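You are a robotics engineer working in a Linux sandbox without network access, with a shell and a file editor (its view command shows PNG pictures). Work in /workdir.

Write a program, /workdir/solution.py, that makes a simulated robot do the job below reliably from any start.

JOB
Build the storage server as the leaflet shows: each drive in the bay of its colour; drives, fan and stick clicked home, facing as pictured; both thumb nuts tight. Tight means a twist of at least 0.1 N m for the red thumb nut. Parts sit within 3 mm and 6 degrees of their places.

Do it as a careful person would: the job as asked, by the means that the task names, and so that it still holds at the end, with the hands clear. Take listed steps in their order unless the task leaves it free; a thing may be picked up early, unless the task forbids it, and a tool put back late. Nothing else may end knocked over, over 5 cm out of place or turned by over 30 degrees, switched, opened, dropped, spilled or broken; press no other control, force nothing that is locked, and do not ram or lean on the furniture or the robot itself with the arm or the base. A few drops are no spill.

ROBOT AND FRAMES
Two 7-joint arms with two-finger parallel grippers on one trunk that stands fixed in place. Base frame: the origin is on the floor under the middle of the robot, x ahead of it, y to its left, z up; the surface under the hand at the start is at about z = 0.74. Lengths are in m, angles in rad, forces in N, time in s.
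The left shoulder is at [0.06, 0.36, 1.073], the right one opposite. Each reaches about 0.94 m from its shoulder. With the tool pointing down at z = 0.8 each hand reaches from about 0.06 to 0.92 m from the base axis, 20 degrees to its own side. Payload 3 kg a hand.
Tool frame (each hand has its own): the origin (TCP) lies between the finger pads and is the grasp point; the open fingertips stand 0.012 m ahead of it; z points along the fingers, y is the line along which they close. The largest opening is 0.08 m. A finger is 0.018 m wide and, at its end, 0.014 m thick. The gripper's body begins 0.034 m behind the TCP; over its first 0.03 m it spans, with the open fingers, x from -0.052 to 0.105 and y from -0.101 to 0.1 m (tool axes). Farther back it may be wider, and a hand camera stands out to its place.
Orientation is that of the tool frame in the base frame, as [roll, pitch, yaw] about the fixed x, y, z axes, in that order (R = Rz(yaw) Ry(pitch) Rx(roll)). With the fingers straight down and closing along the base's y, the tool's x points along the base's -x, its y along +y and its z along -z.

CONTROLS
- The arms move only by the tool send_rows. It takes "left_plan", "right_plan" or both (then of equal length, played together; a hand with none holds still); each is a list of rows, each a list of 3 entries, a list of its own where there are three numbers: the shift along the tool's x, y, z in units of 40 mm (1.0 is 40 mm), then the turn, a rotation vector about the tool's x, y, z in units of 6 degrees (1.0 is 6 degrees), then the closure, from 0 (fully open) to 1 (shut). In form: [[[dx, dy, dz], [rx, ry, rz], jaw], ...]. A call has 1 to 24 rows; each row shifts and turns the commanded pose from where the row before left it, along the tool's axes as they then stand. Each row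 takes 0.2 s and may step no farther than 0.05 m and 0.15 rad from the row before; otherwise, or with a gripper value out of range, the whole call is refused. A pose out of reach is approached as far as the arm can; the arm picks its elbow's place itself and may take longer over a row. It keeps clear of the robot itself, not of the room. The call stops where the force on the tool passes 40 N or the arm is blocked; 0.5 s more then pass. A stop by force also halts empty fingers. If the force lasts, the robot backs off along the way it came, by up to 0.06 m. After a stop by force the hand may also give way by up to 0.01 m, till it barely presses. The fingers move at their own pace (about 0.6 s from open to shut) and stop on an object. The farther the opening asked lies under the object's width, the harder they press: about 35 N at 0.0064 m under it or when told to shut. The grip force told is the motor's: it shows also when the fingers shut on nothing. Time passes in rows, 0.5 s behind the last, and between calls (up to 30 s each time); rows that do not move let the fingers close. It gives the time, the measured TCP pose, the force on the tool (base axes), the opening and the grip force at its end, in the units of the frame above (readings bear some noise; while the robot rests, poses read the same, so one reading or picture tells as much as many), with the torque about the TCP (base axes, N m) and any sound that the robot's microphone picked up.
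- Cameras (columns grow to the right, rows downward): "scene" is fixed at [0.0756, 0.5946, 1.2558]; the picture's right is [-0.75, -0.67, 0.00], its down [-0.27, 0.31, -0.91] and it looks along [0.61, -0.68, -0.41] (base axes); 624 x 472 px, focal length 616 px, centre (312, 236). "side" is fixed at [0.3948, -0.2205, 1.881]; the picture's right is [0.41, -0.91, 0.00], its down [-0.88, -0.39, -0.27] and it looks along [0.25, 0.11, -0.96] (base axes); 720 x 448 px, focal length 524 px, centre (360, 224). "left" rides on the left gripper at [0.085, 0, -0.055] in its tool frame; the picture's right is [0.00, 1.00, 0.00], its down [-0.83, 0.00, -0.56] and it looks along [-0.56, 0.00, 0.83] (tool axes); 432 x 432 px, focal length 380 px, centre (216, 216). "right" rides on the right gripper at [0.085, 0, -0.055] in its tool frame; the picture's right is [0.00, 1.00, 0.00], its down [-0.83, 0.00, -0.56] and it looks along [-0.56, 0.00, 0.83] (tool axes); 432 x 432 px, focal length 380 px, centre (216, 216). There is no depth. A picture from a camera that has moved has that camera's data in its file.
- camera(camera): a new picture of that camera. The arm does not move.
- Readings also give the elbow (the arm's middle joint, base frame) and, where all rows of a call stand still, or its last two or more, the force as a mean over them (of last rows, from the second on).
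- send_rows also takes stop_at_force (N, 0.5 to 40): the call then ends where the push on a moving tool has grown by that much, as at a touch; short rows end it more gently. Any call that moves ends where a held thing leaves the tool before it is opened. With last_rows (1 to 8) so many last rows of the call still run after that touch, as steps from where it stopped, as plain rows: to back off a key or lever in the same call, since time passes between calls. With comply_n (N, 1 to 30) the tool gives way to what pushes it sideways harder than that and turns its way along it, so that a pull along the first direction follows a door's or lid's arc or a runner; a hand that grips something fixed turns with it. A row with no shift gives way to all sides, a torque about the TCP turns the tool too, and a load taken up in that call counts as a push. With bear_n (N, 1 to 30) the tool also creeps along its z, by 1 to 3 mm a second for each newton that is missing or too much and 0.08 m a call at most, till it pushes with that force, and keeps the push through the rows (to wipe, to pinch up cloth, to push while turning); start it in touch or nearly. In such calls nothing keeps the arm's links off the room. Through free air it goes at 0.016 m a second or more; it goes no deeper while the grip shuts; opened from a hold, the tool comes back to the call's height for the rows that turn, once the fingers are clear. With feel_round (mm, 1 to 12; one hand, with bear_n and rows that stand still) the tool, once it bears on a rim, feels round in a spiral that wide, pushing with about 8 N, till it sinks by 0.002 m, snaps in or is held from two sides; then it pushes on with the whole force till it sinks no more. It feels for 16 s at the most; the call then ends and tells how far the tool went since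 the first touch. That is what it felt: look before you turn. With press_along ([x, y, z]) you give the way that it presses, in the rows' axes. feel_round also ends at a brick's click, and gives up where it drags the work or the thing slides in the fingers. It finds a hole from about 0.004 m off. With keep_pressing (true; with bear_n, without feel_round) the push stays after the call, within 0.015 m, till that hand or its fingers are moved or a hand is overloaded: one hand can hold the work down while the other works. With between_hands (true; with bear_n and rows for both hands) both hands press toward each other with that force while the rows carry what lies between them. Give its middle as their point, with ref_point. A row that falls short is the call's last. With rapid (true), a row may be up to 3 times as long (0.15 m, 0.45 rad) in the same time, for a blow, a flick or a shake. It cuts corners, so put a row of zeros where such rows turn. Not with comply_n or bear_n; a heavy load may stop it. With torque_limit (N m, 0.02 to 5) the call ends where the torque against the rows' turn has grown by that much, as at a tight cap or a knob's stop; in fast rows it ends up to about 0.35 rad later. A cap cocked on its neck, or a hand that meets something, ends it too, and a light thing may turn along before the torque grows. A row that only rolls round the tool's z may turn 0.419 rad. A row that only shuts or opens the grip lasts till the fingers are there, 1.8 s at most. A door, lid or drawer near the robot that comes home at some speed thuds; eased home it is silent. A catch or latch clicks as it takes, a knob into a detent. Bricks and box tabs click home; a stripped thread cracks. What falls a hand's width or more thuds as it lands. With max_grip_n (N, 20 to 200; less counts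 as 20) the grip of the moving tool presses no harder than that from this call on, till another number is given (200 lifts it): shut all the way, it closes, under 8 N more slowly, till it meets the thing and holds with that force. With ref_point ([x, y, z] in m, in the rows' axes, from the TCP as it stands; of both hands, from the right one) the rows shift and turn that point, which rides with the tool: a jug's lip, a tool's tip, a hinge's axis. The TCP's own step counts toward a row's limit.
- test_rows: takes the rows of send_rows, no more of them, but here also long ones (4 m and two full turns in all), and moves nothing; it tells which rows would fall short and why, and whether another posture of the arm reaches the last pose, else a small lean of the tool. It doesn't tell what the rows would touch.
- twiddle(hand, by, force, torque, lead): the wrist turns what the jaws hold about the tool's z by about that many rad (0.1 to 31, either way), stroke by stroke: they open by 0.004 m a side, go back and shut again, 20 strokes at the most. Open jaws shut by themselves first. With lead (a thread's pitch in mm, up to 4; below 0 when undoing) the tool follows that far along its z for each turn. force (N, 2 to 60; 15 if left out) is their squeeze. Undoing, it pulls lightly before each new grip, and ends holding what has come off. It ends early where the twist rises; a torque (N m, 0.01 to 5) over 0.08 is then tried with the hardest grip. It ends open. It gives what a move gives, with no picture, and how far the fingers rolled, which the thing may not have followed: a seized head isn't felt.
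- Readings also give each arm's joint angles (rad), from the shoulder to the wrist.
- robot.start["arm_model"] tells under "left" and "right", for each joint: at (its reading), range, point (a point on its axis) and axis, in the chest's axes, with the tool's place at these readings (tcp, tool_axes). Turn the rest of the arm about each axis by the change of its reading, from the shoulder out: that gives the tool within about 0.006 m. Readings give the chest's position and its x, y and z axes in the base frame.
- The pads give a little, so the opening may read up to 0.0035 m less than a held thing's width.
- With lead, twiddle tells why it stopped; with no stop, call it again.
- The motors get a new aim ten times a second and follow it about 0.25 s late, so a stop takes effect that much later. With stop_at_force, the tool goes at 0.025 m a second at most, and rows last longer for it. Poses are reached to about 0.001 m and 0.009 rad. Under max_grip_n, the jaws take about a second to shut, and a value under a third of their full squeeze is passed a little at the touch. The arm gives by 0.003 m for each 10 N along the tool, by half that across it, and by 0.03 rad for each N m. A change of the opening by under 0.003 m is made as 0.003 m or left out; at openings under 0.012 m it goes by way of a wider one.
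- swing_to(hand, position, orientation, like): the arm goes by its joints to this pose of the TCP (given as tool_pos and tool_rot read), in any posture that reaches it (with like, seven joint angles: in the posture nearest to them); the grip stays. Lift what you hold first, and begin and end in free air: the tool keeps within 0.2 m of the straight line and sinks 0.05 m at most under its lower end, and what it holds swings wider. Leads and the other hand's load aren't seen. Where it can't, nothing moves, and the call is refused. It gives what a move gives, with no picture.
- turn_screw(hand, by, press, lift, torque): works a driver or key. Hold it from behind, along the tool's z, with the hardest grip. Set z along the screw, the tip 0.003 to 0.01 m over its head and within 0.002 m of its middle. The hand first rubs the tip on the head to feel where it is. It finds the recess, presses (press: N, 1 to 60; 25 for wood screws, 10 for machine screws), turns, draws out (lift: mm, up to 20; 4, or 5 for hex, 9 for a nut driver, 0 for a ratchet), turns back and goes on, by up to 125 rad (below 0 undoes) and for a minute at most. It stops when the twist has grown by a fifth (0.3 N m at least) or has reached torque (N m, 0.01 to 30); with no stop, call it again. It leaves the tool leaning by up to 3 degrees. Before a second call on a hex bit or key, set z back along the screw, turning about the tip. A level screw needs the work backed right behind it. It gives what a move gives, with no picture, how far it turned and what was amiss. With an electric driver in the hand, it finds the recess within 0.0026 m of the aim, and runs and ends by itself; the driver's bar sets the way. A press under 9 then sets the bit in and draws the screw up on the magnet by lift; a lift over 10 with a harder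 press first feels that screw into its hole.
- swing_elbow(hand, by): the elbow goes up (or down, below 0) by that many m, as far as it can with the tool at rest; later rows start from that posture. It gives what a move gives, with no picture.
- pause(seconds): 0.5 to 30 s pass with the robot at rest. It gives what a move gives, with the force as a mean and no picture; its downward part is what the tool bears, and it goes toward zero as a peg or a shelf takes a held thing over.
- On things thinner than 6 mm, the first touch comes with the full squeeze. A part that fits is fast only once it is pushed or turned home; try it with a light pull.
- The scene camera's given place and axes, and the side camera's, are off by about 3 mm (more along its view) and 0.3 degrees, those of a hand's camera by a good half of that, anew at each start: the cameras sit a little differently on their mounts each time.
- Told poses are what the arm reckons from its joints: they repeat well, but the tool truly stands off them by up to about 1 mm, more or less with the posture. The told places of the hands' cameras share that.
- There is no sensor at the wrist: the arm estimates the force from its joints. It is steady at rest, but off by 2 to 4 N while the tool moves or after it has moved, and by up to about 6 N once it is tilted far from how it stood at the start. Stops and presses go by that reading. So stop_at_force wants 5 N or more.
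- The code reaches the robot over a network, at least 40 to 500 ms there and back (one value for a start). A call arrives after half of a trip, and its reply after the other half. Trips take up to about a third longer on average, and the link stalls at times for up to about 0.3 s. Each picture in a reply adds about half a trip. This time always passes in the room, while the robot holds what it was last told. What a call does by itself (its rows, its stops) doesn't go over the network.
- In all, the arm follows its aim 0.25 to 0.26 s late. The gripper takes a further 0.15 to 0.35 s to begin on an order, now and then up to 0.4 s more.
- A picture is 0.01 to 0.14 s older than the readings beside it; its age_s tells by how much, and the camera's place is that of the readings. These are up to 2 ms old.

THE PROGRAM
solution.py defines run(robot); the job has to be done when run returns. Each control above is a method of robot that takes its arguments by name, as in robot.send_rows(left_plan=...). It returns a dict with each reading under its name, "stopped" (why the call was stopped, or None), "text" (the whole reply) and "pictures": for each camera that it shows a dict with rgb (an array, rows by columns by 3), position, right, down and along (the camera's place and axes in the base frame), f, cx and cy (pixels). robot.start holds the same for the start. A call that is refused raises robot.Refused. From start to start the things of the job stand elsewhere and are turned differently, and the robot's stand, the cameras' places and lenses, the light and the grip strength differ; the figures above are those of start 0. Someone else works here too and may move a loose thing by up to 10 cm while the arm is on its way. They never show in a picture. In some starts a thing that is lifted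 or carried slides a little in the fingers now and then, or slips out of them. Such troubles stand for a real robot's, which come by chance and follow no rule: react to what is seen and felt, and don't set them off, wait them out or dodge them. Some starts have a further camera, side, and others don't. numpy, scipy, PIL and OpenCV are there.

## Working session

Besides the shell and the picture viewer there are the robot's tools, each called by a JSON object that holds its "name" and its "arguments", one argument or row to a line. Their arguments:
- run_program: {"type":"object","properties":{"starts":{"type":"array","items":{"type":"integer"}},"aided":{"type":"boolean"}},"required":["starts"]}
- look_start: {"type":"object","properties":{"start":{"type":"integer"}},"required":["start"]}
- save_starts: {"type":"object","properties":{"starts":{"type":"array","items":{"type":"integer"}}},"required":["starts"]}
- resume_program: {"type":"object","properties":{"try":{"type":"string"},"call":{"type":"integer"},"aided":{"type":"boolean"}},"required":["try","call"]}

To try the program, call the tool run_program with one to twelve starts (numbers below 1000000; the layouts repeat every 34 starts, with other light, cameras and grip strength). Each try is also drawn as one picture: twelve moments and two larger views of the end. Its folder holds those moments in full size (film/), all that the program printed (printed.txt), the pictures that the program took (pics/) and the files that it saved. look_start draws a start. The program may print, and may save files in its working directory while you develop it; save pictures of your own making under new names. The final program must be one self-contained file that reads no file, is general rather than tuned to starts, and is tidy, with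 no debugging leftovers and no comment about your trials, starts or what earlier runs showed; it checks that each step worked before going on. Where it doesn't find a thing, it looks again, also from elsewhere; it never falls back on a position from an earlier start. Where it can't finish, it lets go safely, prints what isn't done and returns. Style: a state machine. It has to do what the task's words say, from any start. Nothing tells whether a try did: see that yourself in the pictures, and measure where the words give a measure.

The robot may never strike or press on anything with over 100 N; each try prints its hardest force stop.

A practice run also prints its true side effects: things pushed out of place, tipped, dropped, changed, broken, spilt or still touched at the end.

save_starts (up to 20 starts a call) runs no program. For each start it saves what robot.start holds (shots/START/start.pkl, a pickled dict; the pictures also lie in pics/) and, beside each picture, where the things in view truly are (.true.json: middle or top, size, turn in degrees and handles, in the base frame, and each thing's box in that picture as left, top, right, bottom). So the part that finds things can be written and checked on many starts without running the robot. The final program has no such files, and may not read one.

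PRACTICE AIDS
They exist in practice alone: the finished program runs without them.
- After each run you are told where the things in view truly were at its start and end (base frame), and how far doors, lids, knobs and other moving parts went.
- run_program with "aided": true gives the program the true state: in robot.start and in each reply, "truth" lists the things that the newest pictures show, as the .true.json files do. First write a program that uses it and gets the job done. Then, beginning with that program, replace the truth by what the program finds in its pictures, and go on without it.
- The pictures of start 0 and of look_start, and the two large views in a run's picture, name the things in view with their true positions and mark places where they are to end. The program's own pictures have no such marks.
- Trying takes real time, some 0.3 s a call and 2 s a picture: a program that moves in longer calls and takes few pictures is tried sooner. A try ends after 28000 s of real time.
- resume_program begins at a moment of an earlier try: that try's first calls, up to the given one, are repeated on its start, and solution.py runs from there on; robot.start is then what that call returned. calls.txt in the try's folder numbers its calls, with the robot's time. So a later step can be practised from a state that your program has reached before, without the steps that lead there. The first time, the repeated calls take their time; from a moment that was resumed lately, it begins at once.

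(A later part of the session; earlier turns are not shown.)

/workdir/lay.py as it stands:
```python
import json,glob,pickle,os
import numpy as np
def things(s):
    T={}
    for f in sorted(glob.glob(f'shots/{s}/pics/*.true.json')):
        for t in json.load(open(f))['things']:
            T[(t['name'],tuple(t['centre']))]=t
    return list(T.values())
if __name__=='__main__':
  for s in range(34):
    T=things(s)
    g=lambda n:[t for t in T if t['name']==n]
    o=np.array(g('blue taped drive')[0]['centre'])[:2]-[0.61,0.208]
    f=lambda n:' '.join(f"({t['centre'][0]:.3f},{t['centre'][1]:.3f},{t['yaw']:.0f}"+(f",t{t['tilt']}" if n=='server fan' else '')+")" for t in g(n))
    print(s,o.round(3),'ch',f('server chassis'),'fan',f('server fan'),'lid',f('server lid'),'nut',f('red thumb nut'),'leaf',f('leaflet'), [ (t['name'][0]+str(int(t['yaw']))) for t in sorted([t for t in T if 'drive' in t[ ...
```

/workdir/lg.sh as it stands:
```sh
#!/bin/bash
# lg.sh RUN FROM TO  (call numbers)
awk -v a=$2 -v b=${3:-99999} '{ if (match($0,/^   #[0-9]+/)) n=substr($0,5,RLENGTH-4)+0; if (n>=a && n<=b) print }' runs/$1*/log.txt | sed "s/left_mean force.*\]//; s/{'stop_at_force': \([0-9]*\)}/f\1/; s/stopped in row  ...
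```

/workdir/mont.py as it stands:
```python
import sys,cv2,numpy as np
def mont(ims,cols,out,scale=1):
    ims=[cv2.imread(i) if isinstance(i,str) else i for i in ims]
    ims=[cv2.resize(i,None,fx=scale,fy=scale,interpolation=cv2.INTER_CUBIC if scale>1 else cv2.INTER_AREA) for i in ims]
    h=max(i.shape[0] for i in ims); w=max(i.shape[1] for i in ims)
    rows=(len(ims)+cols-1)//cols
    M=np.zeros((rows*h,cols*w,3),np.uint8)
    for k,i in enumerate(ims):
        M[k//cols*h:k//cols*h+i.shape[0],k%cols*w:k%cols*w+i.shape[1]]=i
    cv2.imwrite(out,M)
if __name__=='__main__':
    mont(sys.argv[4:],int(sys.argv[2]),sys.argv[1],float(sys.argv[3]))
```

```bash
cd /workdir; cat src/g_job.py src/z_dev.py
```

```text
# ---------------------------------------------------------------- the job

class State(enum.Enum):
    SURVEY, CHOOSE, SLIDE, PICK, HAND_OVER, PLACE, PRESS, SCREW, CHECK, RECOVER, FINISH, DONE = range(12)


class Step:
    """A place in the chassis, the things that may go there, and how they are made fast."""

    def __init__(self, things, position, fastening=None, any_way=False, short=0.0):
        self.things, self.seat, self.fastening, self.any_way = things, shift(*np.multiply(position, MM)), fastening, any_way
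        self.short = short
        self.done = False

    def fits(self, grip):
        """A nut is screwed on with the hand along its axis."""
        return self.fastening is not State.SCREW or grip.pose[2, 2] < -np.cos(4 * DEG)


def leaflet_steps(world):
    lid_top = POST_TOP + LID_THICKNESS
    return [*(Step([drive], (x, 0, DECK), State.PRESS) for drive, x in zip(world.drives, BAYS.values())),
            Step([world.fan], (FAN_X, 0, DECK), State.PRESS, short=12 * MM),
            Step([world.filter], (FILTER_X, 0, DECK)),
            *(Step(world.panels, (0, y, DECK)) for y in (GROOVE_Y, -GROOVE_Y)),
            Step([world.lid], (0, 0, POST_TOP), any_way=True),
            *(Step(world.nuts, (x, 0, lid_top), State.SCREW, any_way=True) for x in (POST_X, -POST_X)),
            Step([world.stick], (*PORT, DECK), State.PRESS)]


def station(x, y, lean, yaw=0):
    """The tool's pose from which its camera looks down on the bench."""
    return shift(x, y, BENCH_Z + 0.56) @ turn(z=yaw * DEG) @ turn(y=-lean * DEG) @ frame(rotation=[[0, -1, 0], [-1, 0, 0], [0, 0, -1]]) @ inverse(CAMERA)


STATIONS = [[station(0.57, 0.3, 10), station(0.57, 0.04, 10), station(0.57, -0.2, 10), station(0.6, -0.42, 10, -15)],
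            [station(0.78, -0.48, 0, -15), station(0.78, -0.25, 0), station(0.78, 0.0, 0), station(0.78, 0.27, 0)]]
NUT_TORQUE, NUT_PITCH = 0.2, 0.8


def moved(before, after):
    distance, angle = apart(before, after)
    return distance > 12 * MM or angle > 12 * DEG


class Build:
    """The state machine. Each state's method does its part and returns the next state."""

    def __init__(self, robot):
        self.link = Link(robot)
        self.world = World(self.link)
        self.planner = Planner(self.world)
        self.steps = leaflet_steps(self.world)
        self.step = self.thing = self.carry = self.path = None
        self.aligned = self.seating = False
        self.keep_out = Boxes()
        self.troubles = self.rounds = 0

    def run(self):
        state = State.SURVEY
        while state is not State.DONE:
            self.rounds += 1
            if self.rounds > 40:
                break
            try:
                state = getattr(self, state.name.lower())()
            except Trouble as trouble:
                print(f"{state.name}: {trouble}")
                self.troubles += 1
                state = State.RECOVER if self.troubles < 6 else State.DONE

    # ------------------------------------------------------------ moves

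    def travel(self, arm, goal):
        if sum(apart(arm.pose, goal)) > 5 * MM:
            stopped = arm.follow(self.planner.route(arm, goal))
            if stopped or moved(arm.pose, goal):
                raise Trouble(f"the {arm.side} hand did not arrive: {stopped}")

    def park(self, arm):
        goal = shift(0.45, -0.5 * arm.chain.sign, BENCH_Z + 0.38) @ DOWN
        if moved(arm.pose, goal):
            self.travel(arm, goal)

    def rise(self, arm):
        """Lifts the hand straight up over the things, gently at first."""
        top = above(arm.pose, self.planner.riding(arm))
        if top[2, 3] > arm.pose[2, 3] + 5 * MM:
            clear = raised(arm.pose, min(0.04, top[2, 3] - arm.pose[2, 3]))
            stopped = arm.follow(arm.chain.between(arm.pose, clear, 0.006) + arm.chain.between(clear, top, 0.02))
            if stopped:
                raise Trouble(f"the {arm.side} hand could not rise: {stopped}")

    def descend(self, arm, goal, force=8, step=0.012):
        """Goes over the goal and down to it, stopping at a touch. Returns the height that is left."""
        over = raised(goal, arm.pose[2, 3] - goal[2, 3])
        arm.follow(arm.chain.between(arm.pose, over, 0.012) + [over] + arm.chain.between(over, goal, step), stop_at_force=force)
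        self.feel_load(arm)
        return arm.pose[2, 3] - goal[2, 3]

    def come_down(self, arm, goal, force=8):
        if self.descend(arm, goal, force) > 3 * MM:
            raise Trouble(f"the {arm.side} hand met something on its way down")

    def feel_load(self, arm):
        load = self.world.load(arm)
        if load and arm.gap < arm.width - 4 * MM:
            raise Trouble(f"the {load.name} slipped out")

    def reach_for(self, thing, arm, grip):
        """Brings the open hand down round the thing and shuts it. Returns False if the thing had moved."""
        world, planned = self.world, thing.pose
        self.park(world.other(arm))
        obstacles = world.solids(thing, world.bench, world.rack)
        openings = [min(grip.width + spare * MM, FULL_OPENING) for spare in (20, 12)]
        arm.opening = next((opening for opening in openings if opening > grip.release and not grip.roll
                            and arm.hand(opening).at(planned @ grip.approach).gap(obstacles) > 4 * MM), grip.release)
        self.travel(arm, above(planned @ grip.approach, arm.hand()))
        for lift in (0.04, 0.0):
            view = world.picture(arm)
            if view.frames(view.project((thing.pose @ grip.pose)[:3, 3])[0], 30):
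                if not world.locate(thing, [view]) or moved(planned, thing.pose):
                    self.rise(arm)
                    return False
            if grip.snug and not lift:
                self.straddle(thing, arm, thing.pose @ grip.pose)
            else:
                self.come_down(arm, raised(thing.pose @ grip.approach, lift), 10)
        self.take(thing, arm, grip)
        return True

    def straddle(self, thing, arm, tool):
        """Gets the jaws round a thing as wide as their opening. One finger goes down first and shoves it into line."""
        up, across = max(np.r_[thing.pose[:3, :3].T, -thing.pose[:3, :3].T], key=lambda axis: axis[2]), tool[:3, 1]
        tip = min(place(tool, [(x, FULL_OPENING / 2, FINGERTIP) for x in (-9 * MM, 9 * MM)]), key=lambda point: point @ up)
        depth = ((thing.solid.corners() - tip) @ up).max()

        def pose(out, under, roll):
            return shift(*tip + out * MM * across + (depth - under * MM) * up) @ turn(*roll * DEG * np.cross(up, across)) @ shift(*-tip) @ tool

        self.come_down(arm, pose(3, 4, 6), 10)
        goal = pose(-3.3, depth / MM, 0)
        corners = [arm.pose, pose(-1.5, 4, 6), pose(-3, 2.5, 0), goal]
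        arm.follow([pose for a, b in zip(corners, corners[1:]) for pose in arm.chain.between(a, b, 2 * MM) + [b]], stop_at_force=25)
        if arm.pose[2, 3] > goal[2, 3] + depth - 3 * MM:
            raise Trouble(f"the jaws did not get round the {thing.name}")

    def take(self, thing, arm, grip):
        arm.set_opening(0.0)
        if not -4 * MM < arm.gap - grip.width < 2.5 * MM + 0.012 * abs(grip.roll):
            arm.set_opening(min(max(arm.gap, grip.width) + 10 * MM, FULL_OPENING))
            raise Trouble(f"the {arm.side} hand missed the {thing.name}")
        arm.width = grip.width
        thing.carrier = arm
        thing.local = thing.gripped = inverse(grip.pose)

    def let_go(self, arm, carrier=None):
        thing = self.world.load(arm)
        thing.put(thing.pose, carrier)
        arm.set_opening(loose(arm.width))

    def push(self, arm, goal):
        """Presses down to the goal and beyond, ever more firmly, until it snaps home."""
        for force, step in ((34, 1 * MM), (40, 2 * MM)):
            if "snap" not in self.link.sounds:
                self.descend(arm, raised(goal, -16 * MM), force, step)

    # ------------------------------------------------------------ states

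    def survey(self):
        """Looks over the bench, and again from other places while something is missing."""
        world, views = self.world, []
        for stations in STATIONS:
            for pose in stations:
                arm = world.arms[int(pose[1, 3] < -0.1)]
                self.park(world.other(arm))
                arm.opening = 0.05 if arm.camera_offset is None else FULL_OPENING
                self.travel(arm, pose)
                views.append(world.picture(arm))
            missing = [thing.name for thing in world.things if thing.lost and not world.locate(thing, views)]
            if not missing:
                return State.CHOOSE
        raise Trouble(f"not found: {', '.join(missing)}")

    def choose(self):
        """Decides what is to be moved next, where to, and by which hand."""
        world, planner = self.world, self.planner
        held = world.load(world.arms[0]) or world.load(world.arms[1])
        if not held:
            if any(thing.lost for thing in world.things):
                return State.SURVEY
            distance, angle = apart(world.chassis.pose, planner.stand())
            self.aligned |= distance < 15 * MM and angle < 5 * DEG
            if self.aligned:
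                self.step, self.keep_out = next((step for step in self.steps if not step.done), None), Boxes()
                if self.step is None:
                    return State.FINISH
                seat = world.chassis.pose @ self.step.seat
                self.thing = min((thing for thing in self.step.things if thing.carrier is None), key=lambda thing: apart(thing.pose, seat)[0])
            else:
                self.path, blockers, swept = planner.slide_path()
                if not blockers:
                    return State.SLIDE
                self.step, self.thing, self.keep_out = None, blockers[0], swept.grown(0.02)
        thing = self.thing
        if held:
            starts = [Hold(0.0, thing.carrier, Grip(inverse(thing.local), thing.carrier.width))]
        else:
            starts = planner.holds(thing, thing.pose, planner.every_hold(thing.grips))
        goals, fits = [], self.step and self.step.fits
        if self.step:
            goals = [raised(world.chassis.pose @ self.step.seat @ spin, self.step.short) for spin in thing.alike[:None if self.step.any_way else 1]]
        self.carry, self.seating = planner.carry(thing, starts, goals, fits, self.keep_out)
        return State.PICK if not held else State.HAND_OVER if self.carry.second else State.PLACE

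    def slide(self):
        """Slides the chassis toward its stand, holding it by a bay."""
        chassis = self.world.chassis
        (_, arm, grip), poses = self.planner.slide_hold(self.path)
        if self.reach_for(chassis, arm, grip):
            steps = [inverse(a @ grip.pose) @ b @ grip.pose for a, b in zip(poses, poses[1:])]
            stopped = arm.follow(list(itertools.accumulate(steps, np.matmul, initial=arm.pose)))
            self.let_go(arm)
            self.rise(arm)
            self.world.locate(chassis, [self.world.picture(arm)])
            if stopped:
                raise Trouble(f"the chassis stuck: {stopped}")
        return State.CHOOSE

    def pick(self):
        _, arm, grip = self.carry.first
        if not self.reach_for(self.thing, arm, grip):
            return State.CHOOSE
        self.rise(arm)
        self.feel_load(arm)
        return State.HAND_OVER if self.carry.second else State.PLACE

    def hand_over(self):
        world, thing = self.world, self.thing
        giver, (_, taker, grip) = thing.carrier, self.carry.second
        self.travel(giver, self.carry.meeting @ inverse(thing.local))
        world.gauge(thing, [world.picture(giver)])
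        taker.opening = min(grip.width + 12 * MM, FULL_OPENING)
        self.travel(taker, thing.pose @ grip.pose @ shift(z=-0.06))
        view = world.picture(taker)
        seen, _ = fit(thing.shape, thing.pose, [view], Boxes(), thing.shape.middle(thing.pose), [2 * MM] * 3 + [1 * DEG] * 3)
        if taker.follow(taker.chain.between(taker.pose, seen @ grip.pose @ shift(z=-0.04), 0.012)
                        + [seen @ grip.pose @ shift(z=z) for z in np.linspace(-0.04, 0, 5)], stop_at_force=8):
            raise Trouble("the hands met at the handover")
        self.take(thing, taker, grip)
        giver.set_opening(loose(giver.width))
        giver.follow([giver.pose @ shift(z=-back) for back in np.r_[np.arange(0.003, 0.025, 0.003), 0.04, 0.06, 0.08]])
        self.feel_load(taker)
        world.gauge(thing, [world.picture(taker)])
        self.park(giver)
        return State.CHOOSE

    def place(self):
        """Carries the thing over its goal, measures both, and lowers it in."""
        world, thing, step = self.world, self.thing, self.seating and self.step
        arm, chassis = thing.carrier, world.chassis
        seat = inverse(chassis.pose) @ self.carry.goal
        goal = self.carry.goal
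        planned = goal @ inverse(thing.local)
        entry = self.planner.entry(thing, goal)
        self.link.sounds = ""
        self.park(world.other(arm))
        self.travel(arm, above(planned, self.planner.riding(arm)))
        for near in (False, True):
            views = [world.picture(arm)]
            world.gauge(thing, views)
            if step and thing is not world.lid:
                world.refine(chassis, views)
                goal = chassis.pose @ seat
            tool = goal @ inverse(thing.local)
            if moved(planned, tool):
                self.rise(arm)
                return State.CHOOSE
            if not near:
                self.come_down(arm, raised(tool, entry))
        left = self.descend(arm, raised(tool, -3 * MM), 9, 2 * MM) - 3 * MM
        if step and step.fastening is State.SCREW:
            return State.SCREW
        if step and left > (3 * MM if step.fastening is None else entry - 9 * MM):
            arm.send([np.eye(4)] * 2, bear_n=12, feel_round=4, press_along=(-UP @ arm.pose[:3, :3]).tolist())
            left = arm.pose[2, 3] - tool[2, 3]
        if step and left > (3 * MM if step.fastening is None else entry - 9 * MM):
            raise Trouble(f"the {thing.name} did not go in")
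        if step and step.fastening is State.PRESS and thing is not world.fan:
            self.push(arm, tool)
        self.let_go(arm, chassis if step else None)
        self.rise(arm)
        if not step:
            world.locate(thing, [world.picture(arm)])
            return State.CHOOSE
        thing.put(raised(goal, -step.short), chassis)
        return State.PRESS if step.fastening is State.PRESS and "snap" not in self.link.sounds else State.CHECK

    def press(self):
        """Presses the thing home with the shut fingertips."""
        thing = self.thing
        holds = self.planner.holds(thing, raised(thing.pose, 2 * MM), self.planner.every_hold(thing.presses))
        if not holds:
            raise Trouble(f"no way to press the {thing.name}")
        _, arm, grip = holds[0]
        self.park(self.world.other(arm))
        arm.opening = 0.0
        self.travel(arm, above(thing.pose @ grip.pose, arm.hand()))
        self.descend(arm, raised(thing.pose @ grip.pose, self.step.short + 6 * MM))
        self.push(arm, thing.pose @ grip.pose)
        self.rise(arm)
        return State.CHECK

    def screw(self):
        thing, arm = self.thing, self.thing.carrier
        for _ in range(4):
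            reply = self.link.call("twiddle", hand=arm.side, by=31, force=15, torque=NUT_TORQUE, lead=NUT_PITCH)
            if reply["stopped"]:
                break
        thing.put(self.world.chassis.pose @ self.step.seat, self.world.chassis)
        arm.opening = 0.03
        self.rise(arm)
        return State.CHECK

    def check(self):
        self.step.done, self.rounds = True, 0
        return State.CHOOSE

    def recover(self):
        for arm in self.world.arms:
            load = self.world.load(arm)
            if load and arm.gap < arm.width - 4 * MM:
                load.put(load.pose)
                load.lost = True
            self.rise(arm)
        return State.CHOOSE

    def finish(self):
        for arm in self.world.arms:
            self.park(arm)
        return State.DONE


def run(robot):
    Build(robot).run()


# ================================================================ development hooks (not part of the final program)
import pickle, time, re, traceback
np.set_printoptions(precision=1, suppress=True, linewidth=200)
_log = None
_B = None
_n = [0]; _n0 = [0]; _t0 = time.time()
def log(*a):
    _log.write(' '.join(map(str, a)) + '\n'); _log.flush()
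def _p(T):
    return f"({T[0,3]*1000:.1f},{T[1,3]*1000:.1f},{(T[2,3]-BENCH_Z)*1000:.1f} h{heading(T)/DEG:.1f} l{np.arccos(np.clip(abs(T[2,2]),0,1))/DEG:.1f})"
def _d(A, B):
    s = untwist(inverse(A) @ B); return f"{s[:3]*1000}{s[3:]/DEG}"
_call = Link.call
def _c(self, control, **k):
    if _n[0] - _n0[0] > CAP or time.time() - _t0 > 3000: raise RuntimeError('development cap')
    r = _call(self, control, **k); _n[0] += 1
    side = k.get('hand') or k.get('camera') or ('left' if 'left_plan' in k else 'right')
    extra = ' | '.join(l for l in r['text'].split('\n') if l.strip() and 'mean force' not in l and 'stops so far' not in l and not re.match(r'(t|left_\w+|right_\w+|\w+ angles|chest \w+|truth|\w+ joints allow.*?):', l))
    if control != 'camera':
        opt = {a: b for a, b in k.items() if 'plan' not in a and a != 'hand'}
        n = len(k.get(side + '_plan', ()))
        P = np.array(r[side + '_tool_pos']) * 1000 - [0, 0, 740]
        log(f"   #{_n[0]} t{r['t']:.0f} {side[0]} {control if control!='send_rows' else n} {opt or ''} p{P} F{np.array(r[side+'_force'])} gap{r[side+'_finger_gap']*1000:.1f}/{r[side+'_finger_force']:.0f}", extra[:400])
    else:
        self.pic = r['pictures'][side]
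    if 'truth' in r: self.truth = r['truth']
    return r
Link.call = _c
_pic = World.picture
def _picture(self, arm):
    v = _pic(self, arm); v.n = _n[0]
    pickle.dump(dict(pic=self.link.pic, camera=v.camera, blockers=(v.blockers.centre, v.blockers.axes, v.blockers.half), tool=arm.pose, side=arm.side, gap=arm.gap,
                     things=[(t.name, t.pose, t.lost) for t in self.things], truth=getattr(self.link, 'truth', None)), open(f'v{_n[0]:03d}.pkl', 'wb'))
    log(f"   #{_n[0]} picture {arm.side}")
    return v
World.picture = _picture
_bf = best_fit
def best_fit(shape, guesses, *a, **k):
    p, m = _bf(shape, guesses, *a, **k); _marks.append(round(m, 2)); return p, m
_marks = []
def _wrap(name):
    f = getattr(World, name)
    def g(self, thing, views, *a, **k):
        before = thing.pose; _marks.clear(); t = time.time(); r = f(self, thing, views, *a, **k)
        log(f"      {name} {thing.name} {r if isinstance(r,bool) else round(r,2)} {_marks or ''} {_p(thing.pose)} d{_d(before, thing.pose) if apart(before,thing.pose)[0]<0.3 else ''} {time.time()-t:.1f}s")
        return r
    setattr(World, name, g)
for _name in ('locate', 'refine', 'gauge'): _wrap(_name)
def _state(s):
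    f = getattr(Build, s)
    def g(self):
        log(f"{s.upper()} {self.thing.name if self.thing and s not in ('choose','survey','slide') else ''}"); t = time.time()
        if STOP and STOP(self, s): return State.DONE
        if s == 'choose':
            pickle.dump(dict(things=[(t.local, t.lost, None if t.carrier is None else getattr(t.carrier, 'side', 'chassis')) for t in self.world.things],
                             done=[x.done for x in self.steps], aligned=self.aligned, arms=[(a.camera_offset, a.opening, a.width) for a in self.world.arms],
                             model=self.link.readings['arm_model'], readings={k: v for k, v in self.link.readings.items() if k not in ('pictures','truth')}, thing=self.thing and self.world.things.index(self.thing)), open(f's{_n[0]:03d}.pkl', 'wb'))
        try: r = f(self)
        except Trouble as e:
            log('TROUBLE', e); raise
        if s == 'choose' and r in (State.PICK, State.PLACE, State.HAND_OVER):
            c = self.carry
            log(f"   plan {self.thing.name} {'seat' if self.seating else 'relay'} {c.first.arm.side} cost{c.first.cost:.2f} tool{_p(self.thing.pose@c.first.grip.pose)} goal{c.goal is not None and _p(c.goal)}", f"via {_p(c.meeting)} tool{_p(c.meeting@c.second.grip.pose)}" if c.second else '', f'{time.time()-t:.1f}s')
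        return r
    setattr(Build, s, g)
for _s in State:
    if hasattr(Build, _s.name.lower()): _state(_s.name.lower())
def run(robot):
    global _log, _B
    _log = open('log.txt', 'w'); t = time.time()
    saved = pickle.loads(RESUME) if RESUME else None
    if saved and 'arm_model' not in robot.start: robot.start['arm_model'] = saved['model']
    _B = b = Build(robot)
    if saved:
        _n0[0] = _n[0] = saved['n']; w = b.world
        for th, (local, lost, car) in zip(w.things, saved['things']):
            th.gripped, th.local, th.lost, th.carrier = local, local, lost, {None: None, 'chassis': w.chassis, 'left': w.arms[0], 'right': w.arms[1]}[car]
        for x, d in zip(b.steps, saved['done']): x.done = d
        for a, (o, op, wd) in zip(w.arms, saved['arms']): a.camera_offset, a.opening, a.width = o, op, wd
        b.aligned = saved['aligned']; b.thing = None if saved['thing'] is None else w.things[saved['thing']]
        if saved.get('hook'): exec(saved['hook'])
        _sv = Build.survey
        def once(self):
            Build.survey = _sv; return State.CHOOSE
        Build.survey = once
    try: b.run()
    except Exception:
        log(traceback.format_exc()); print(traceback.format_exc()[-600:])
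    log(f"END done={sum(x.done for x in b.steps)} real {time.time()-t:.0f}s cpu {time.process_time():.0f}s sim {b.link.readings['t']:.0f}s")
```

View /workdir/start0/pics/000_scene.png

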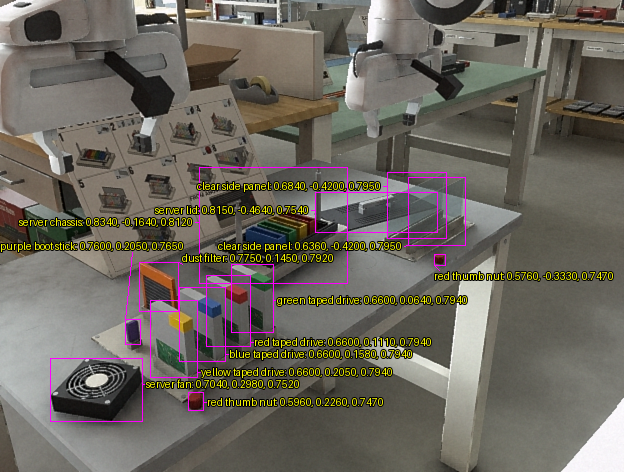

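```bash
cd /workdir; cat rs.py ov.py tplan.py tp.sh; ls runs; ls shots | tr '\n' ' '
```

```text
"""restore a Build offline from sNNN.pkl"""
from dev import *
from ov import getview
class R:
    class Refused(Exception): pass
def restore(run,n,start=0):
    s=load(glob.glob(f'runs/{run}*/s{n:03d}.pkl')[0]); r=R(); r.start=s.get('readings') or load(f'shots/{start}/start.pkl')
    b=Build(r); w=b.world
    for th,(local,lost,car) in zip(w.things,s['things']):
        th.gripped,th.local,th.lost,th.carrier=local,local,lost,{None:None,'chassis':w.chassis,'left':w.arms[0],'right':w.arms[1]}[car]
    for x,d in zip(b.steps,s['done']): x.done=d
    for a,(o,op,wd) in zip(w.arms,s['arms']): a.camera_offset,a.opening,a.width=o,op,wd
    b.aligned=s['aligned']; b.thing=None if s['thing'] is None else w.things[s['thing']]
    return b
def P(T): return f"({T[0,3]*1000:.1f},{T[1,3]*1000:.1f},{(T[2,3]-BENCH_Z)*1000:.1f} h{heading(T)/DEG:.1f} l{np.arccos(np.clip(abs(T[2,2]),0,1))/DEG:.1f})"
"""ov.py RUN N[,N..] name [scale] : overlay of the believed pose after that picture"""
from dev import *
def getview(run,n):
    d=load(f'runs/{run}/v{int(n):03d}.pkl'); v=View(d['pic'],d['camera'],Boxes(*d['blockers'])); v.rgb=d['pic']['rgb']; v.d=d; return v
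class _R:
    class Refused(Exception): pass
def world(d):
    r=_R(); r.start=load('shots/0/start.pkl'); w=World(Link(r))
    for t,(n,p,l) in zip(w.things,d['things']): t.local,t.lost=p,l
    return w
if __name__=='__main__':
    ims=[]
    for n in sys.argv[2].split(','):
        v=getview(sys.argv[1],n); w=world(v.d)
        names=sys.argv[3].split(',') if len(sys.argv)>3 else []
        items=[(t.shape,t.pose) for t in w.things if not t.lost and any(k in t.name for k in names)]
        ims.append(overlay(v,items,float(sys.argv[4]) if len(sys.argv)>4 else 2))
    mont(ims,min(len(ims),int(sys.argv[5]) if len(sys.argv)>5 else 2),"tmp/a.png")
"""offline planner test on true layouts"""
from dev import *
import lay
class R:
    class Refused(Exception): pass
def setup(s):
    r=R(); r.start=load(f'shots/{s}/start.pkl'); b=Build(r); w=b.world; T=lay.things(s)
    g=lambda n:[t for t in T if t['name']==n]
    o=np.array(g('blue taped drive')[0]['centre'])[:2]-[0.61,0.208]
    F=turn(z=FACING); at=lambda x,y,z=0:shift(x+o[0],y+o[1],BENCH_Z+z)@F
    w.bench.put(at(0.511,-0.1)); w.rack.put(at(0.61,0.1845)); w.panel_rack.put(at(0.61,-0.37))
    for p,y in zip(w.panels,PANEL_SLOTS): p.put(w.panel_rack.pose@shift(0,y*MM,PLATE))
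    def fromtruth(th,t,rest): th.put(shift(*t['centre'][:2])@turn(z=t['yaw']*DEG)@rest)
    fromtruth(w.chassis,g('server chassis')[0],w.chassis.rests[0]); fromtruth(w.lid,g('server lid')[0],w.lid.rests[0])
    for d,c in zip(w.drives,BAYS): fromtruth(d,g(c+' taped drive')[0],d.rests[0])
    fromtruth(w.filter,g('dust filter')[0],w.filter.rests[0]); fromtruth(w.stick,g('purple boot stick')[0],w.stick.rests[0])
    for n,t in zip(w.nuts,g('red thumb nut')): fromtruth(n,t,n.rests[0])
    t=g('server fan')[0]; fromtruth(w.fan,t,w.fan.rests[int(t['tilt']<45)]); w.fan.put(raised(w.fan.pose,t['centre'][2]-w.fan.shape.middle(w.fan.pose)[2,3]+0.0005))
    x=max([0.845+o[0]]+[th.solid.corners()[...,0].max()+0.02 for th in (w.chassis,w.fan,*w.nuts) if -0.3<th.pose[1,3]-o[1]<0.2])
    w.leaflet.put(shift(x,-0.04+o[1],BENCH_Z)@F)
    return b
def desc(h,pose):
    t=pose@h.grip.pose
    return f"{h.arm.side[0]}{np.arccos(-t[2,2])/DEG:.0f}{'v' if t[2,0]<-0.1 else ''}"
if __name__=='__main__':
  for s in map(int,sys.argv[1:]):
    b=setup(s); w=b.world; out=f'{s}: '; t0=time.time()
    try:
      for k in range(30):
        st=b.choose()
        if st is State.FINISH: break
        if st is State.SLIDE:
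            h,poses=b.planner.slide_hold(b.path); out+=f'slide {desc(h,poses[0])} {len(poses)}/{len(b.path)} |'; w.chassis.put(poses[-1]); continue
        c=b.carry; th=b.thing
        if th.carrier is None: out+=f"{th.name.split()[0][:4]} {desc(c.first,th.pose)}"
        if c.second:
            out+=f">{c.second.arm.side[0]}"; th.carrier,th.local=c.second.arm,inverse(c.second.grip.pose); c.second.arm.width=c.second.grip.width; continue
        if th.carrier: out+=f" {desc(c.first,c.goal)}"
        out+=('' if b.seating else f" R({c.goal[0,3]:.2f},{c.goal[1,3]:.2f})")+'|'
        th.put(raised(c.goal,-b.step.short if b.seating else 0),w.chassis if b.seating else None)
        if b.seating: b.step.done=True
    except Trouble as e: out+=f' TROUBLE {e}'
    print(out,f'{time.time()-t0:.0f}s',flush=True)
export OMP_NUM_THREADS=1 OPENBLAS_NUM_THREADS=1
python tplan.py $(seq 0 2 33) > tmp/p0.txt 2>&1 & python tplan.py $(seq 1 2 33) > tmp/p1.txt 2>&1; wait; cat tmp/p0.txt tmp/p1.txt | sort -n | sed 's/|blue/|b/;s/|gree/|g/;s/|yell/|y/;s/|red/|r/;s/thum/nut/g;s/TROUBLE/!!/'
003_start11
004_start11
005_start11
006_start6
007_start13
008_start7
009_start11
010_start11
011_start0
011_start1
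011_start12
011_start15
011_start16
011_start17
011_start2
011_start20
011_start30
011_start4
011_start5
011_start8
012_start6
013_start7
014_start7
015_start28
016_start0
017_start0
018_start9
019_start9
020_start9
021_start9
022_start9
023_start9
024_start9
025_start9
0 1 10 11 12 13 14 15 16 17 18 19 2 20 21 22 23 24 25 26 27 28 29 3 30 31 32 33 4 5 6 7 8 9 
```

```bash
cd /workdir; ls runs/024_start9/s*.pkl runs/025_start9/s*.pkl | tr '\n' ' '; echo; cat dev.py | head -40; python - <<'E'
import lay,collections
d=collections.defaultdict(list)
for s in range(34):
    for t in lay.things(s): d[t['name']].append((round(t['centre'][2],4),round(t.get('tilt',0))))
for k,v in d.items(): print(k,dict(collections.Counter(v)))
E
./lg.sh 025 197 240 150 | head -50
```

```text
runs/024_start9/s127.pkl runs/024_start9/s138.pkl runs/024_start9/s140.pkl runs/024_start9/s159.pkl runs/024_start9/s169.pkl runs/024_start9/s183.pkl runs/024_start9/s197.pkl runs/024_start9/s203.pkl runs/024_start9/s209.pkl runs/024_start9/s215.pkl runs/025_start9/s197.pkl runs/025_start9/s205.pkl runs/025_start9/s220.pkl runs/025_start9/s235.pkl runs/025_start9/s242.pkl runs/025_start9/s256.pkl runs/025_start9/s263.pkl runs/025_start9/s270.pkl runs/025_start9/s277.pkl 
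"""offline helpers"""
import glob,pickle,sys,time,json
_src=''.join(open(f).read() for f in sorted(glob.glob('/workdir/src/[a-y]_*.py')))
exec(compile(_src,'all','exec'))
np.set_printoptions(precision=2,suppress=True,linewidth=180)
def load(f): return pickle.load(open(f,'rb'))
def toolof(p):
    return frame(p['position'],np.transpose([p['right'],p['down'],p['along']]))@inverse(CAMERA)
def mkview(p,offset=(0,0,0),gap=0.08):
    T=toolof(p)
    v=View(p,T@shift(*offset)@CAMERA,finger_boxes(gap).grown(0.002).at(T)); v.rgb=p['rgb']; v.tool=T
    return v
def overlay(v,items,scale=2,gamma=0.7,others=None):
    im=cv2.resize(np.ascontiguousarray(v.rgb[:,:,::-1]),None,fx=scale,fy=scale,interpolation=cv2.INTER_CUBIC)
    im=(255*(im/255.)**gamma).astype(np.uint8)
    allb=Boxes.joined([s.opaque.at(p) for s,p in items]+([others] if others is not None else []))
    for shape,pose in items:
        e=shape.edges
        P=place(pose,e[:,:3]);T=e[:,3:6]@pose[:3,:3].T;N=e[:,6:9]@pose[:3,:3].T
        te=unit(v.eye-P);N=np.where(e[:,10:]>0,te,N);P=P+e[:,10:]*unit(np.cross(T,te))
        sh=v.shows(P,N,allb)
        a=v.project(P[sh])[0];b=unit(v.project(P[sh]+MM*T[sh])[0]-a)
        for p,t in zip(a,b):
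            q=(p+0.5)*scale-0.5
            cv2.line(im,tuple(np.rint((q-2*t)*16).astype(int)),tuple(np.rint((q+2*t)*16).astype(int)),(255,0,255),1,cv2.LINE_AA,4)
    return im
from mont import mont
def crop(rgb,x0,y0,x1,y1,s=5,gamma=0.6):
    im=cv2.resize(np.ascontiguousarray(rgb[y0:y1,x0:x1,::-1]),None,fx=s,fy=s,interpolation=cv2.INTER_CUBIC); return (255*(im/255.)**gamma).astype(np.uint8)
import re
_m=re.search(r'def edge_evidence.*?\n    return .*?\n',_src,re.S).group(0)
exec(re.sub(r'\n    return .*\n','\n    return locals()\n',_m).replace('def edge_evidence','def evidence_locals'))
def silh(shape,pose,view):
    e=shape.edges; P=place(pose,e[:,:3]); T=e[:,3:6]@pose[:3,:3].T
    return P+e[:,10:]*unit(np.cross(T,unit(view.eye-P)))
def bundle(make,par,free,obs,poses,sig,iters=12,psig=3.0,verbose=True,start=3.0):
    """obs: list of (view,key,arg,others); object pose = poses[key] (about own frame, sig[key]) ; shape=make(par,arg).
    key may be a tuple of keys -> product of poses"""
    par=dict(par); par0=dict(par); keys=list(poses); d={k:np.zeros(6) for k in keys}; n=len(free)+6*len(keys)
    def P(ks,dd):
server chassis {(0.812, 0): 34}
dust filter {(0.792, 0): 34}
clear side panel {(0.795, 1): 68}
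server lid {(0.754, 0): 34}
red taped drive {(0.794, 0): 34}
yellow taped drive {(0.794, 0): 34}
green taped drive {(0.794, 0): 34}
blue taped drive {(0.794, 0): 34}
server fan {(0.752, 90): 17, (0.755, 87): 4, (0.755, 92): 2, (0.756, 95): 1, (0.784, 0): 1, (0.755, 88): 2, (0.755, 90): 1, (0.755, 93): 4, (0.755, 91): 1, (0.754, 85): 1}
red thumb nut {(0.747, 0): 68}
purple boot stick {(0.765, 0): 34}
leaflet {(0.873, 0): 5}
 #198 t665 l 13 p[711.5 348.4 266. ] F[-1.3 -0.2 -1.9] gap5.2/44 
 gauge dust filter 0.9 (736.9,348.4,175.6 h-90.0 l0.0) d[0. 0.6 -0.5][-0.1 -0. 0. ] 0.0s
 #200 t674 l 17 f8 p[709.1 349.7 91.8] F[-1. 0. -0.6] gap5.2/44 
 gauge dust filter 0.86 (734.7,348.8,1.5 h-90.0 l0.0) d[0. 0. 0.1][0. -0. -0.] 0.0s
 #202 t678 l 5 f9 p[710.8 350.6 91.6] F[-1.6 0.3 0.1] gap5.2/44 STOP5
 #203 t679 l 2 p[709.5 350.5 91.4] F[-1.3 0. -1.1] gap13.3/0 
 #204 t682 l 10 p[709.5 351.1 186.8] F[-1.8 0.8 -1. ] gap13.3/0 
 locate dust filter True [0.86] (734.8,349.6,-0.8 h-90.3 l0.0) d[0.6 -1.7 -2.3][-0.5 0.3 -0.4] 0.1s
CHOOSE 
 plan dust filter seat left cost0.04 tool(711.3,349.8,89.4 h179.7 l0.0) goal(668.4,4.0,28.8 h-89.9 l0.0) 0.1s
PICK dust filter
 #206 t685 l 2 p[711.3 350.7 187. ] F[-2. 0.8 -1.4] gap26.3/0 
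 locate dust filter True [0.86] (735.0,349.7,-0.5 h-90.2 l0.0) d[-0.1 0.2 0.3][-0.1 0.1 0.1] 0.1s
 #208 t690 l 7 f10 p[712. 350.5 129.4] F[-2.7 -0.1 -0.7] gap26.3/0 
 locate dust filter True [0.87] (734.8,349.4,-0.1 h-90.2 l0.0) d[0.3 -0.1 0.4][-0. 0. -0.] 0.1s
 #210 t694 l 6 f10 p[712.1 350.5 89.7] F[0. -1.4 -0.5] gap26.3/0 
 #211 t696 l 2 p[712.2 350.5 89.9] F[0.1 -1.3 -0.4] gap6.0/44 
 #212 t700 l 14 p[712.2 350.4 264.7] F[-1.7 0.2 0.4] gap6.0/45 
PLACE dust filter
 #213 t703 l 13 p[644.1 3.7 265.8] F[-1.3 0. -2.3] gap6.0/44 
 gauge dust filter 0.91 (667.8,2.7,176.1 h-89.9 l0.0) d[-0.1 -0.4 0.1][-0.3 0. -0. ] 0.0s
 refine chassis 0.57 (668.1,-80.5,1.2 h-89.9 l0.1) d[-0.5 -0.4 0.4][-0. -0. 0.1] 0.2s
 #215 t711 l 13 f8 p[645. 6. 142.3] F[-1.4 0.2 -1.6] gap6.0/44 
 gauge dust filter 0.85 (668.7,5.3,53.2 h-89.8 l0.0) d[0. -0.2 0.5][0.2 -0. 0.1] 0.0s
 refine chassis 0.61 (668.4,-80.9,0.8 h-89.9 l0.1) d[0.4 0.3 -0.5][-0.1 0. -0.1] 0.1s
 #217 t716 l 16 f9 p[645.5 4.6 123.1] F[-0.9 -0.6 -1.7] gap6.0/44 STOP16
 #218 t726 l 2 {'bear_n': 12, 'feel_round': 4, 'press_along': [0.002999995500002025, 0.0035926296944117334, 0.9999890464594494]} p[642.5 3.7 118.4] F[
 #219 t729 l 2 p[642.5 3.8 118.4] F[-2.1 -0.6 -1.1] gap13.0/0 
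 #220 t732 l 9 p[642.9 3.9 187.2] F[-1.1 0.6 -2. ] gap13.0/0 
CHECK dust filter
CHOOSE 
 plan side panel seat right cost0.07 tool(683.0,-440.5,101.6 h-90.0 l3.3) goal(721.4,-80.8,28.6 h-89.9 l0.1) 0.1s
PICK side panel
 #221 t737 l 20 p[449.8 500.4 380.7] F[0.1 0.4 -1.5] gap13.0/0 
 #222 t741 r 16 p[683. -440.5 187.7] F[1.3 0.3 1.2] gap23.0/0 
 refine panel rack 0.64 (661.9,-369.0,-0.2 h-90.1 l0.1) d[-0. 2.2 -2.3][-0. 0.1 -0. ] 0.1s
 locate side panel True (685.9,-369.0,3.8 h-90.1 l0.1) d[-0.2 -2.7 -1.2][-3.3 0.5 -0.2] 0.2s
 #224 t745 r 8 f10 p[685.3 -441.7 140.4] F[-0.6 -0.9 2. ] gap23.0/0 
 refine panel rack 0.58 (659.2,-369.9,2.7 h-90.1 l0.0) d[0.9 -2.7 2.8][0. -0.1 0. ] 0.1s
 locate side panel True (683.2,-369.9,6.7 h-90.1 l0.0) d[0.9 -2.7 2.8][0. -0.1 0. ] 0.2s
 #226 t749 r 6 f10 p[683.9 -441.7 102. ] F[0.9 1.3 1.7] gap23.0/0 
 #227 t751 r 2 p[684.1 -441.7 102.2] F[2. 1.1 1.7] gap2.3/44 
 #228 t755 r 14 p[683.8 -441.6 271.6] F[1.3 0.1 -0.6] gap2.3/44 
PLACE side panel
 #229 t758 r 11 p[722.2 -152.4 271.1] F[-0.6 0.3 -1.7] gap2.3/44 
 gauge side panel 0.75 (722.9,-82.2,174.7 h-90.6 l0.0) d[1.7 0.8 -0.7][-0. -0.4 -0.5] 0.0s
 refine chassis 0.53 (670.1,-79.0,0.6 h-89.8 l0.1) d[-1.9 1.7 -0.2][0.2 0.1 0.2] 0.2s
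 #231 t766 r 13 f8 p[722.9 -150.5 147.3] F[0.2 1. -0.4] gap2.3/44 
 gauge side panel 0.86 (722.5,-81.3,50.3 h-89.7 l0.0) d[1. -0.1 -0.7][0.1 -0.6 0.1] 0.0s
 refine chassis 0.57 (669.8,-78.7,0.9 h-89.8 l0.2) d[-0.3 -0.3 0.3][0.1 0.2 0. ] 0.1s
```

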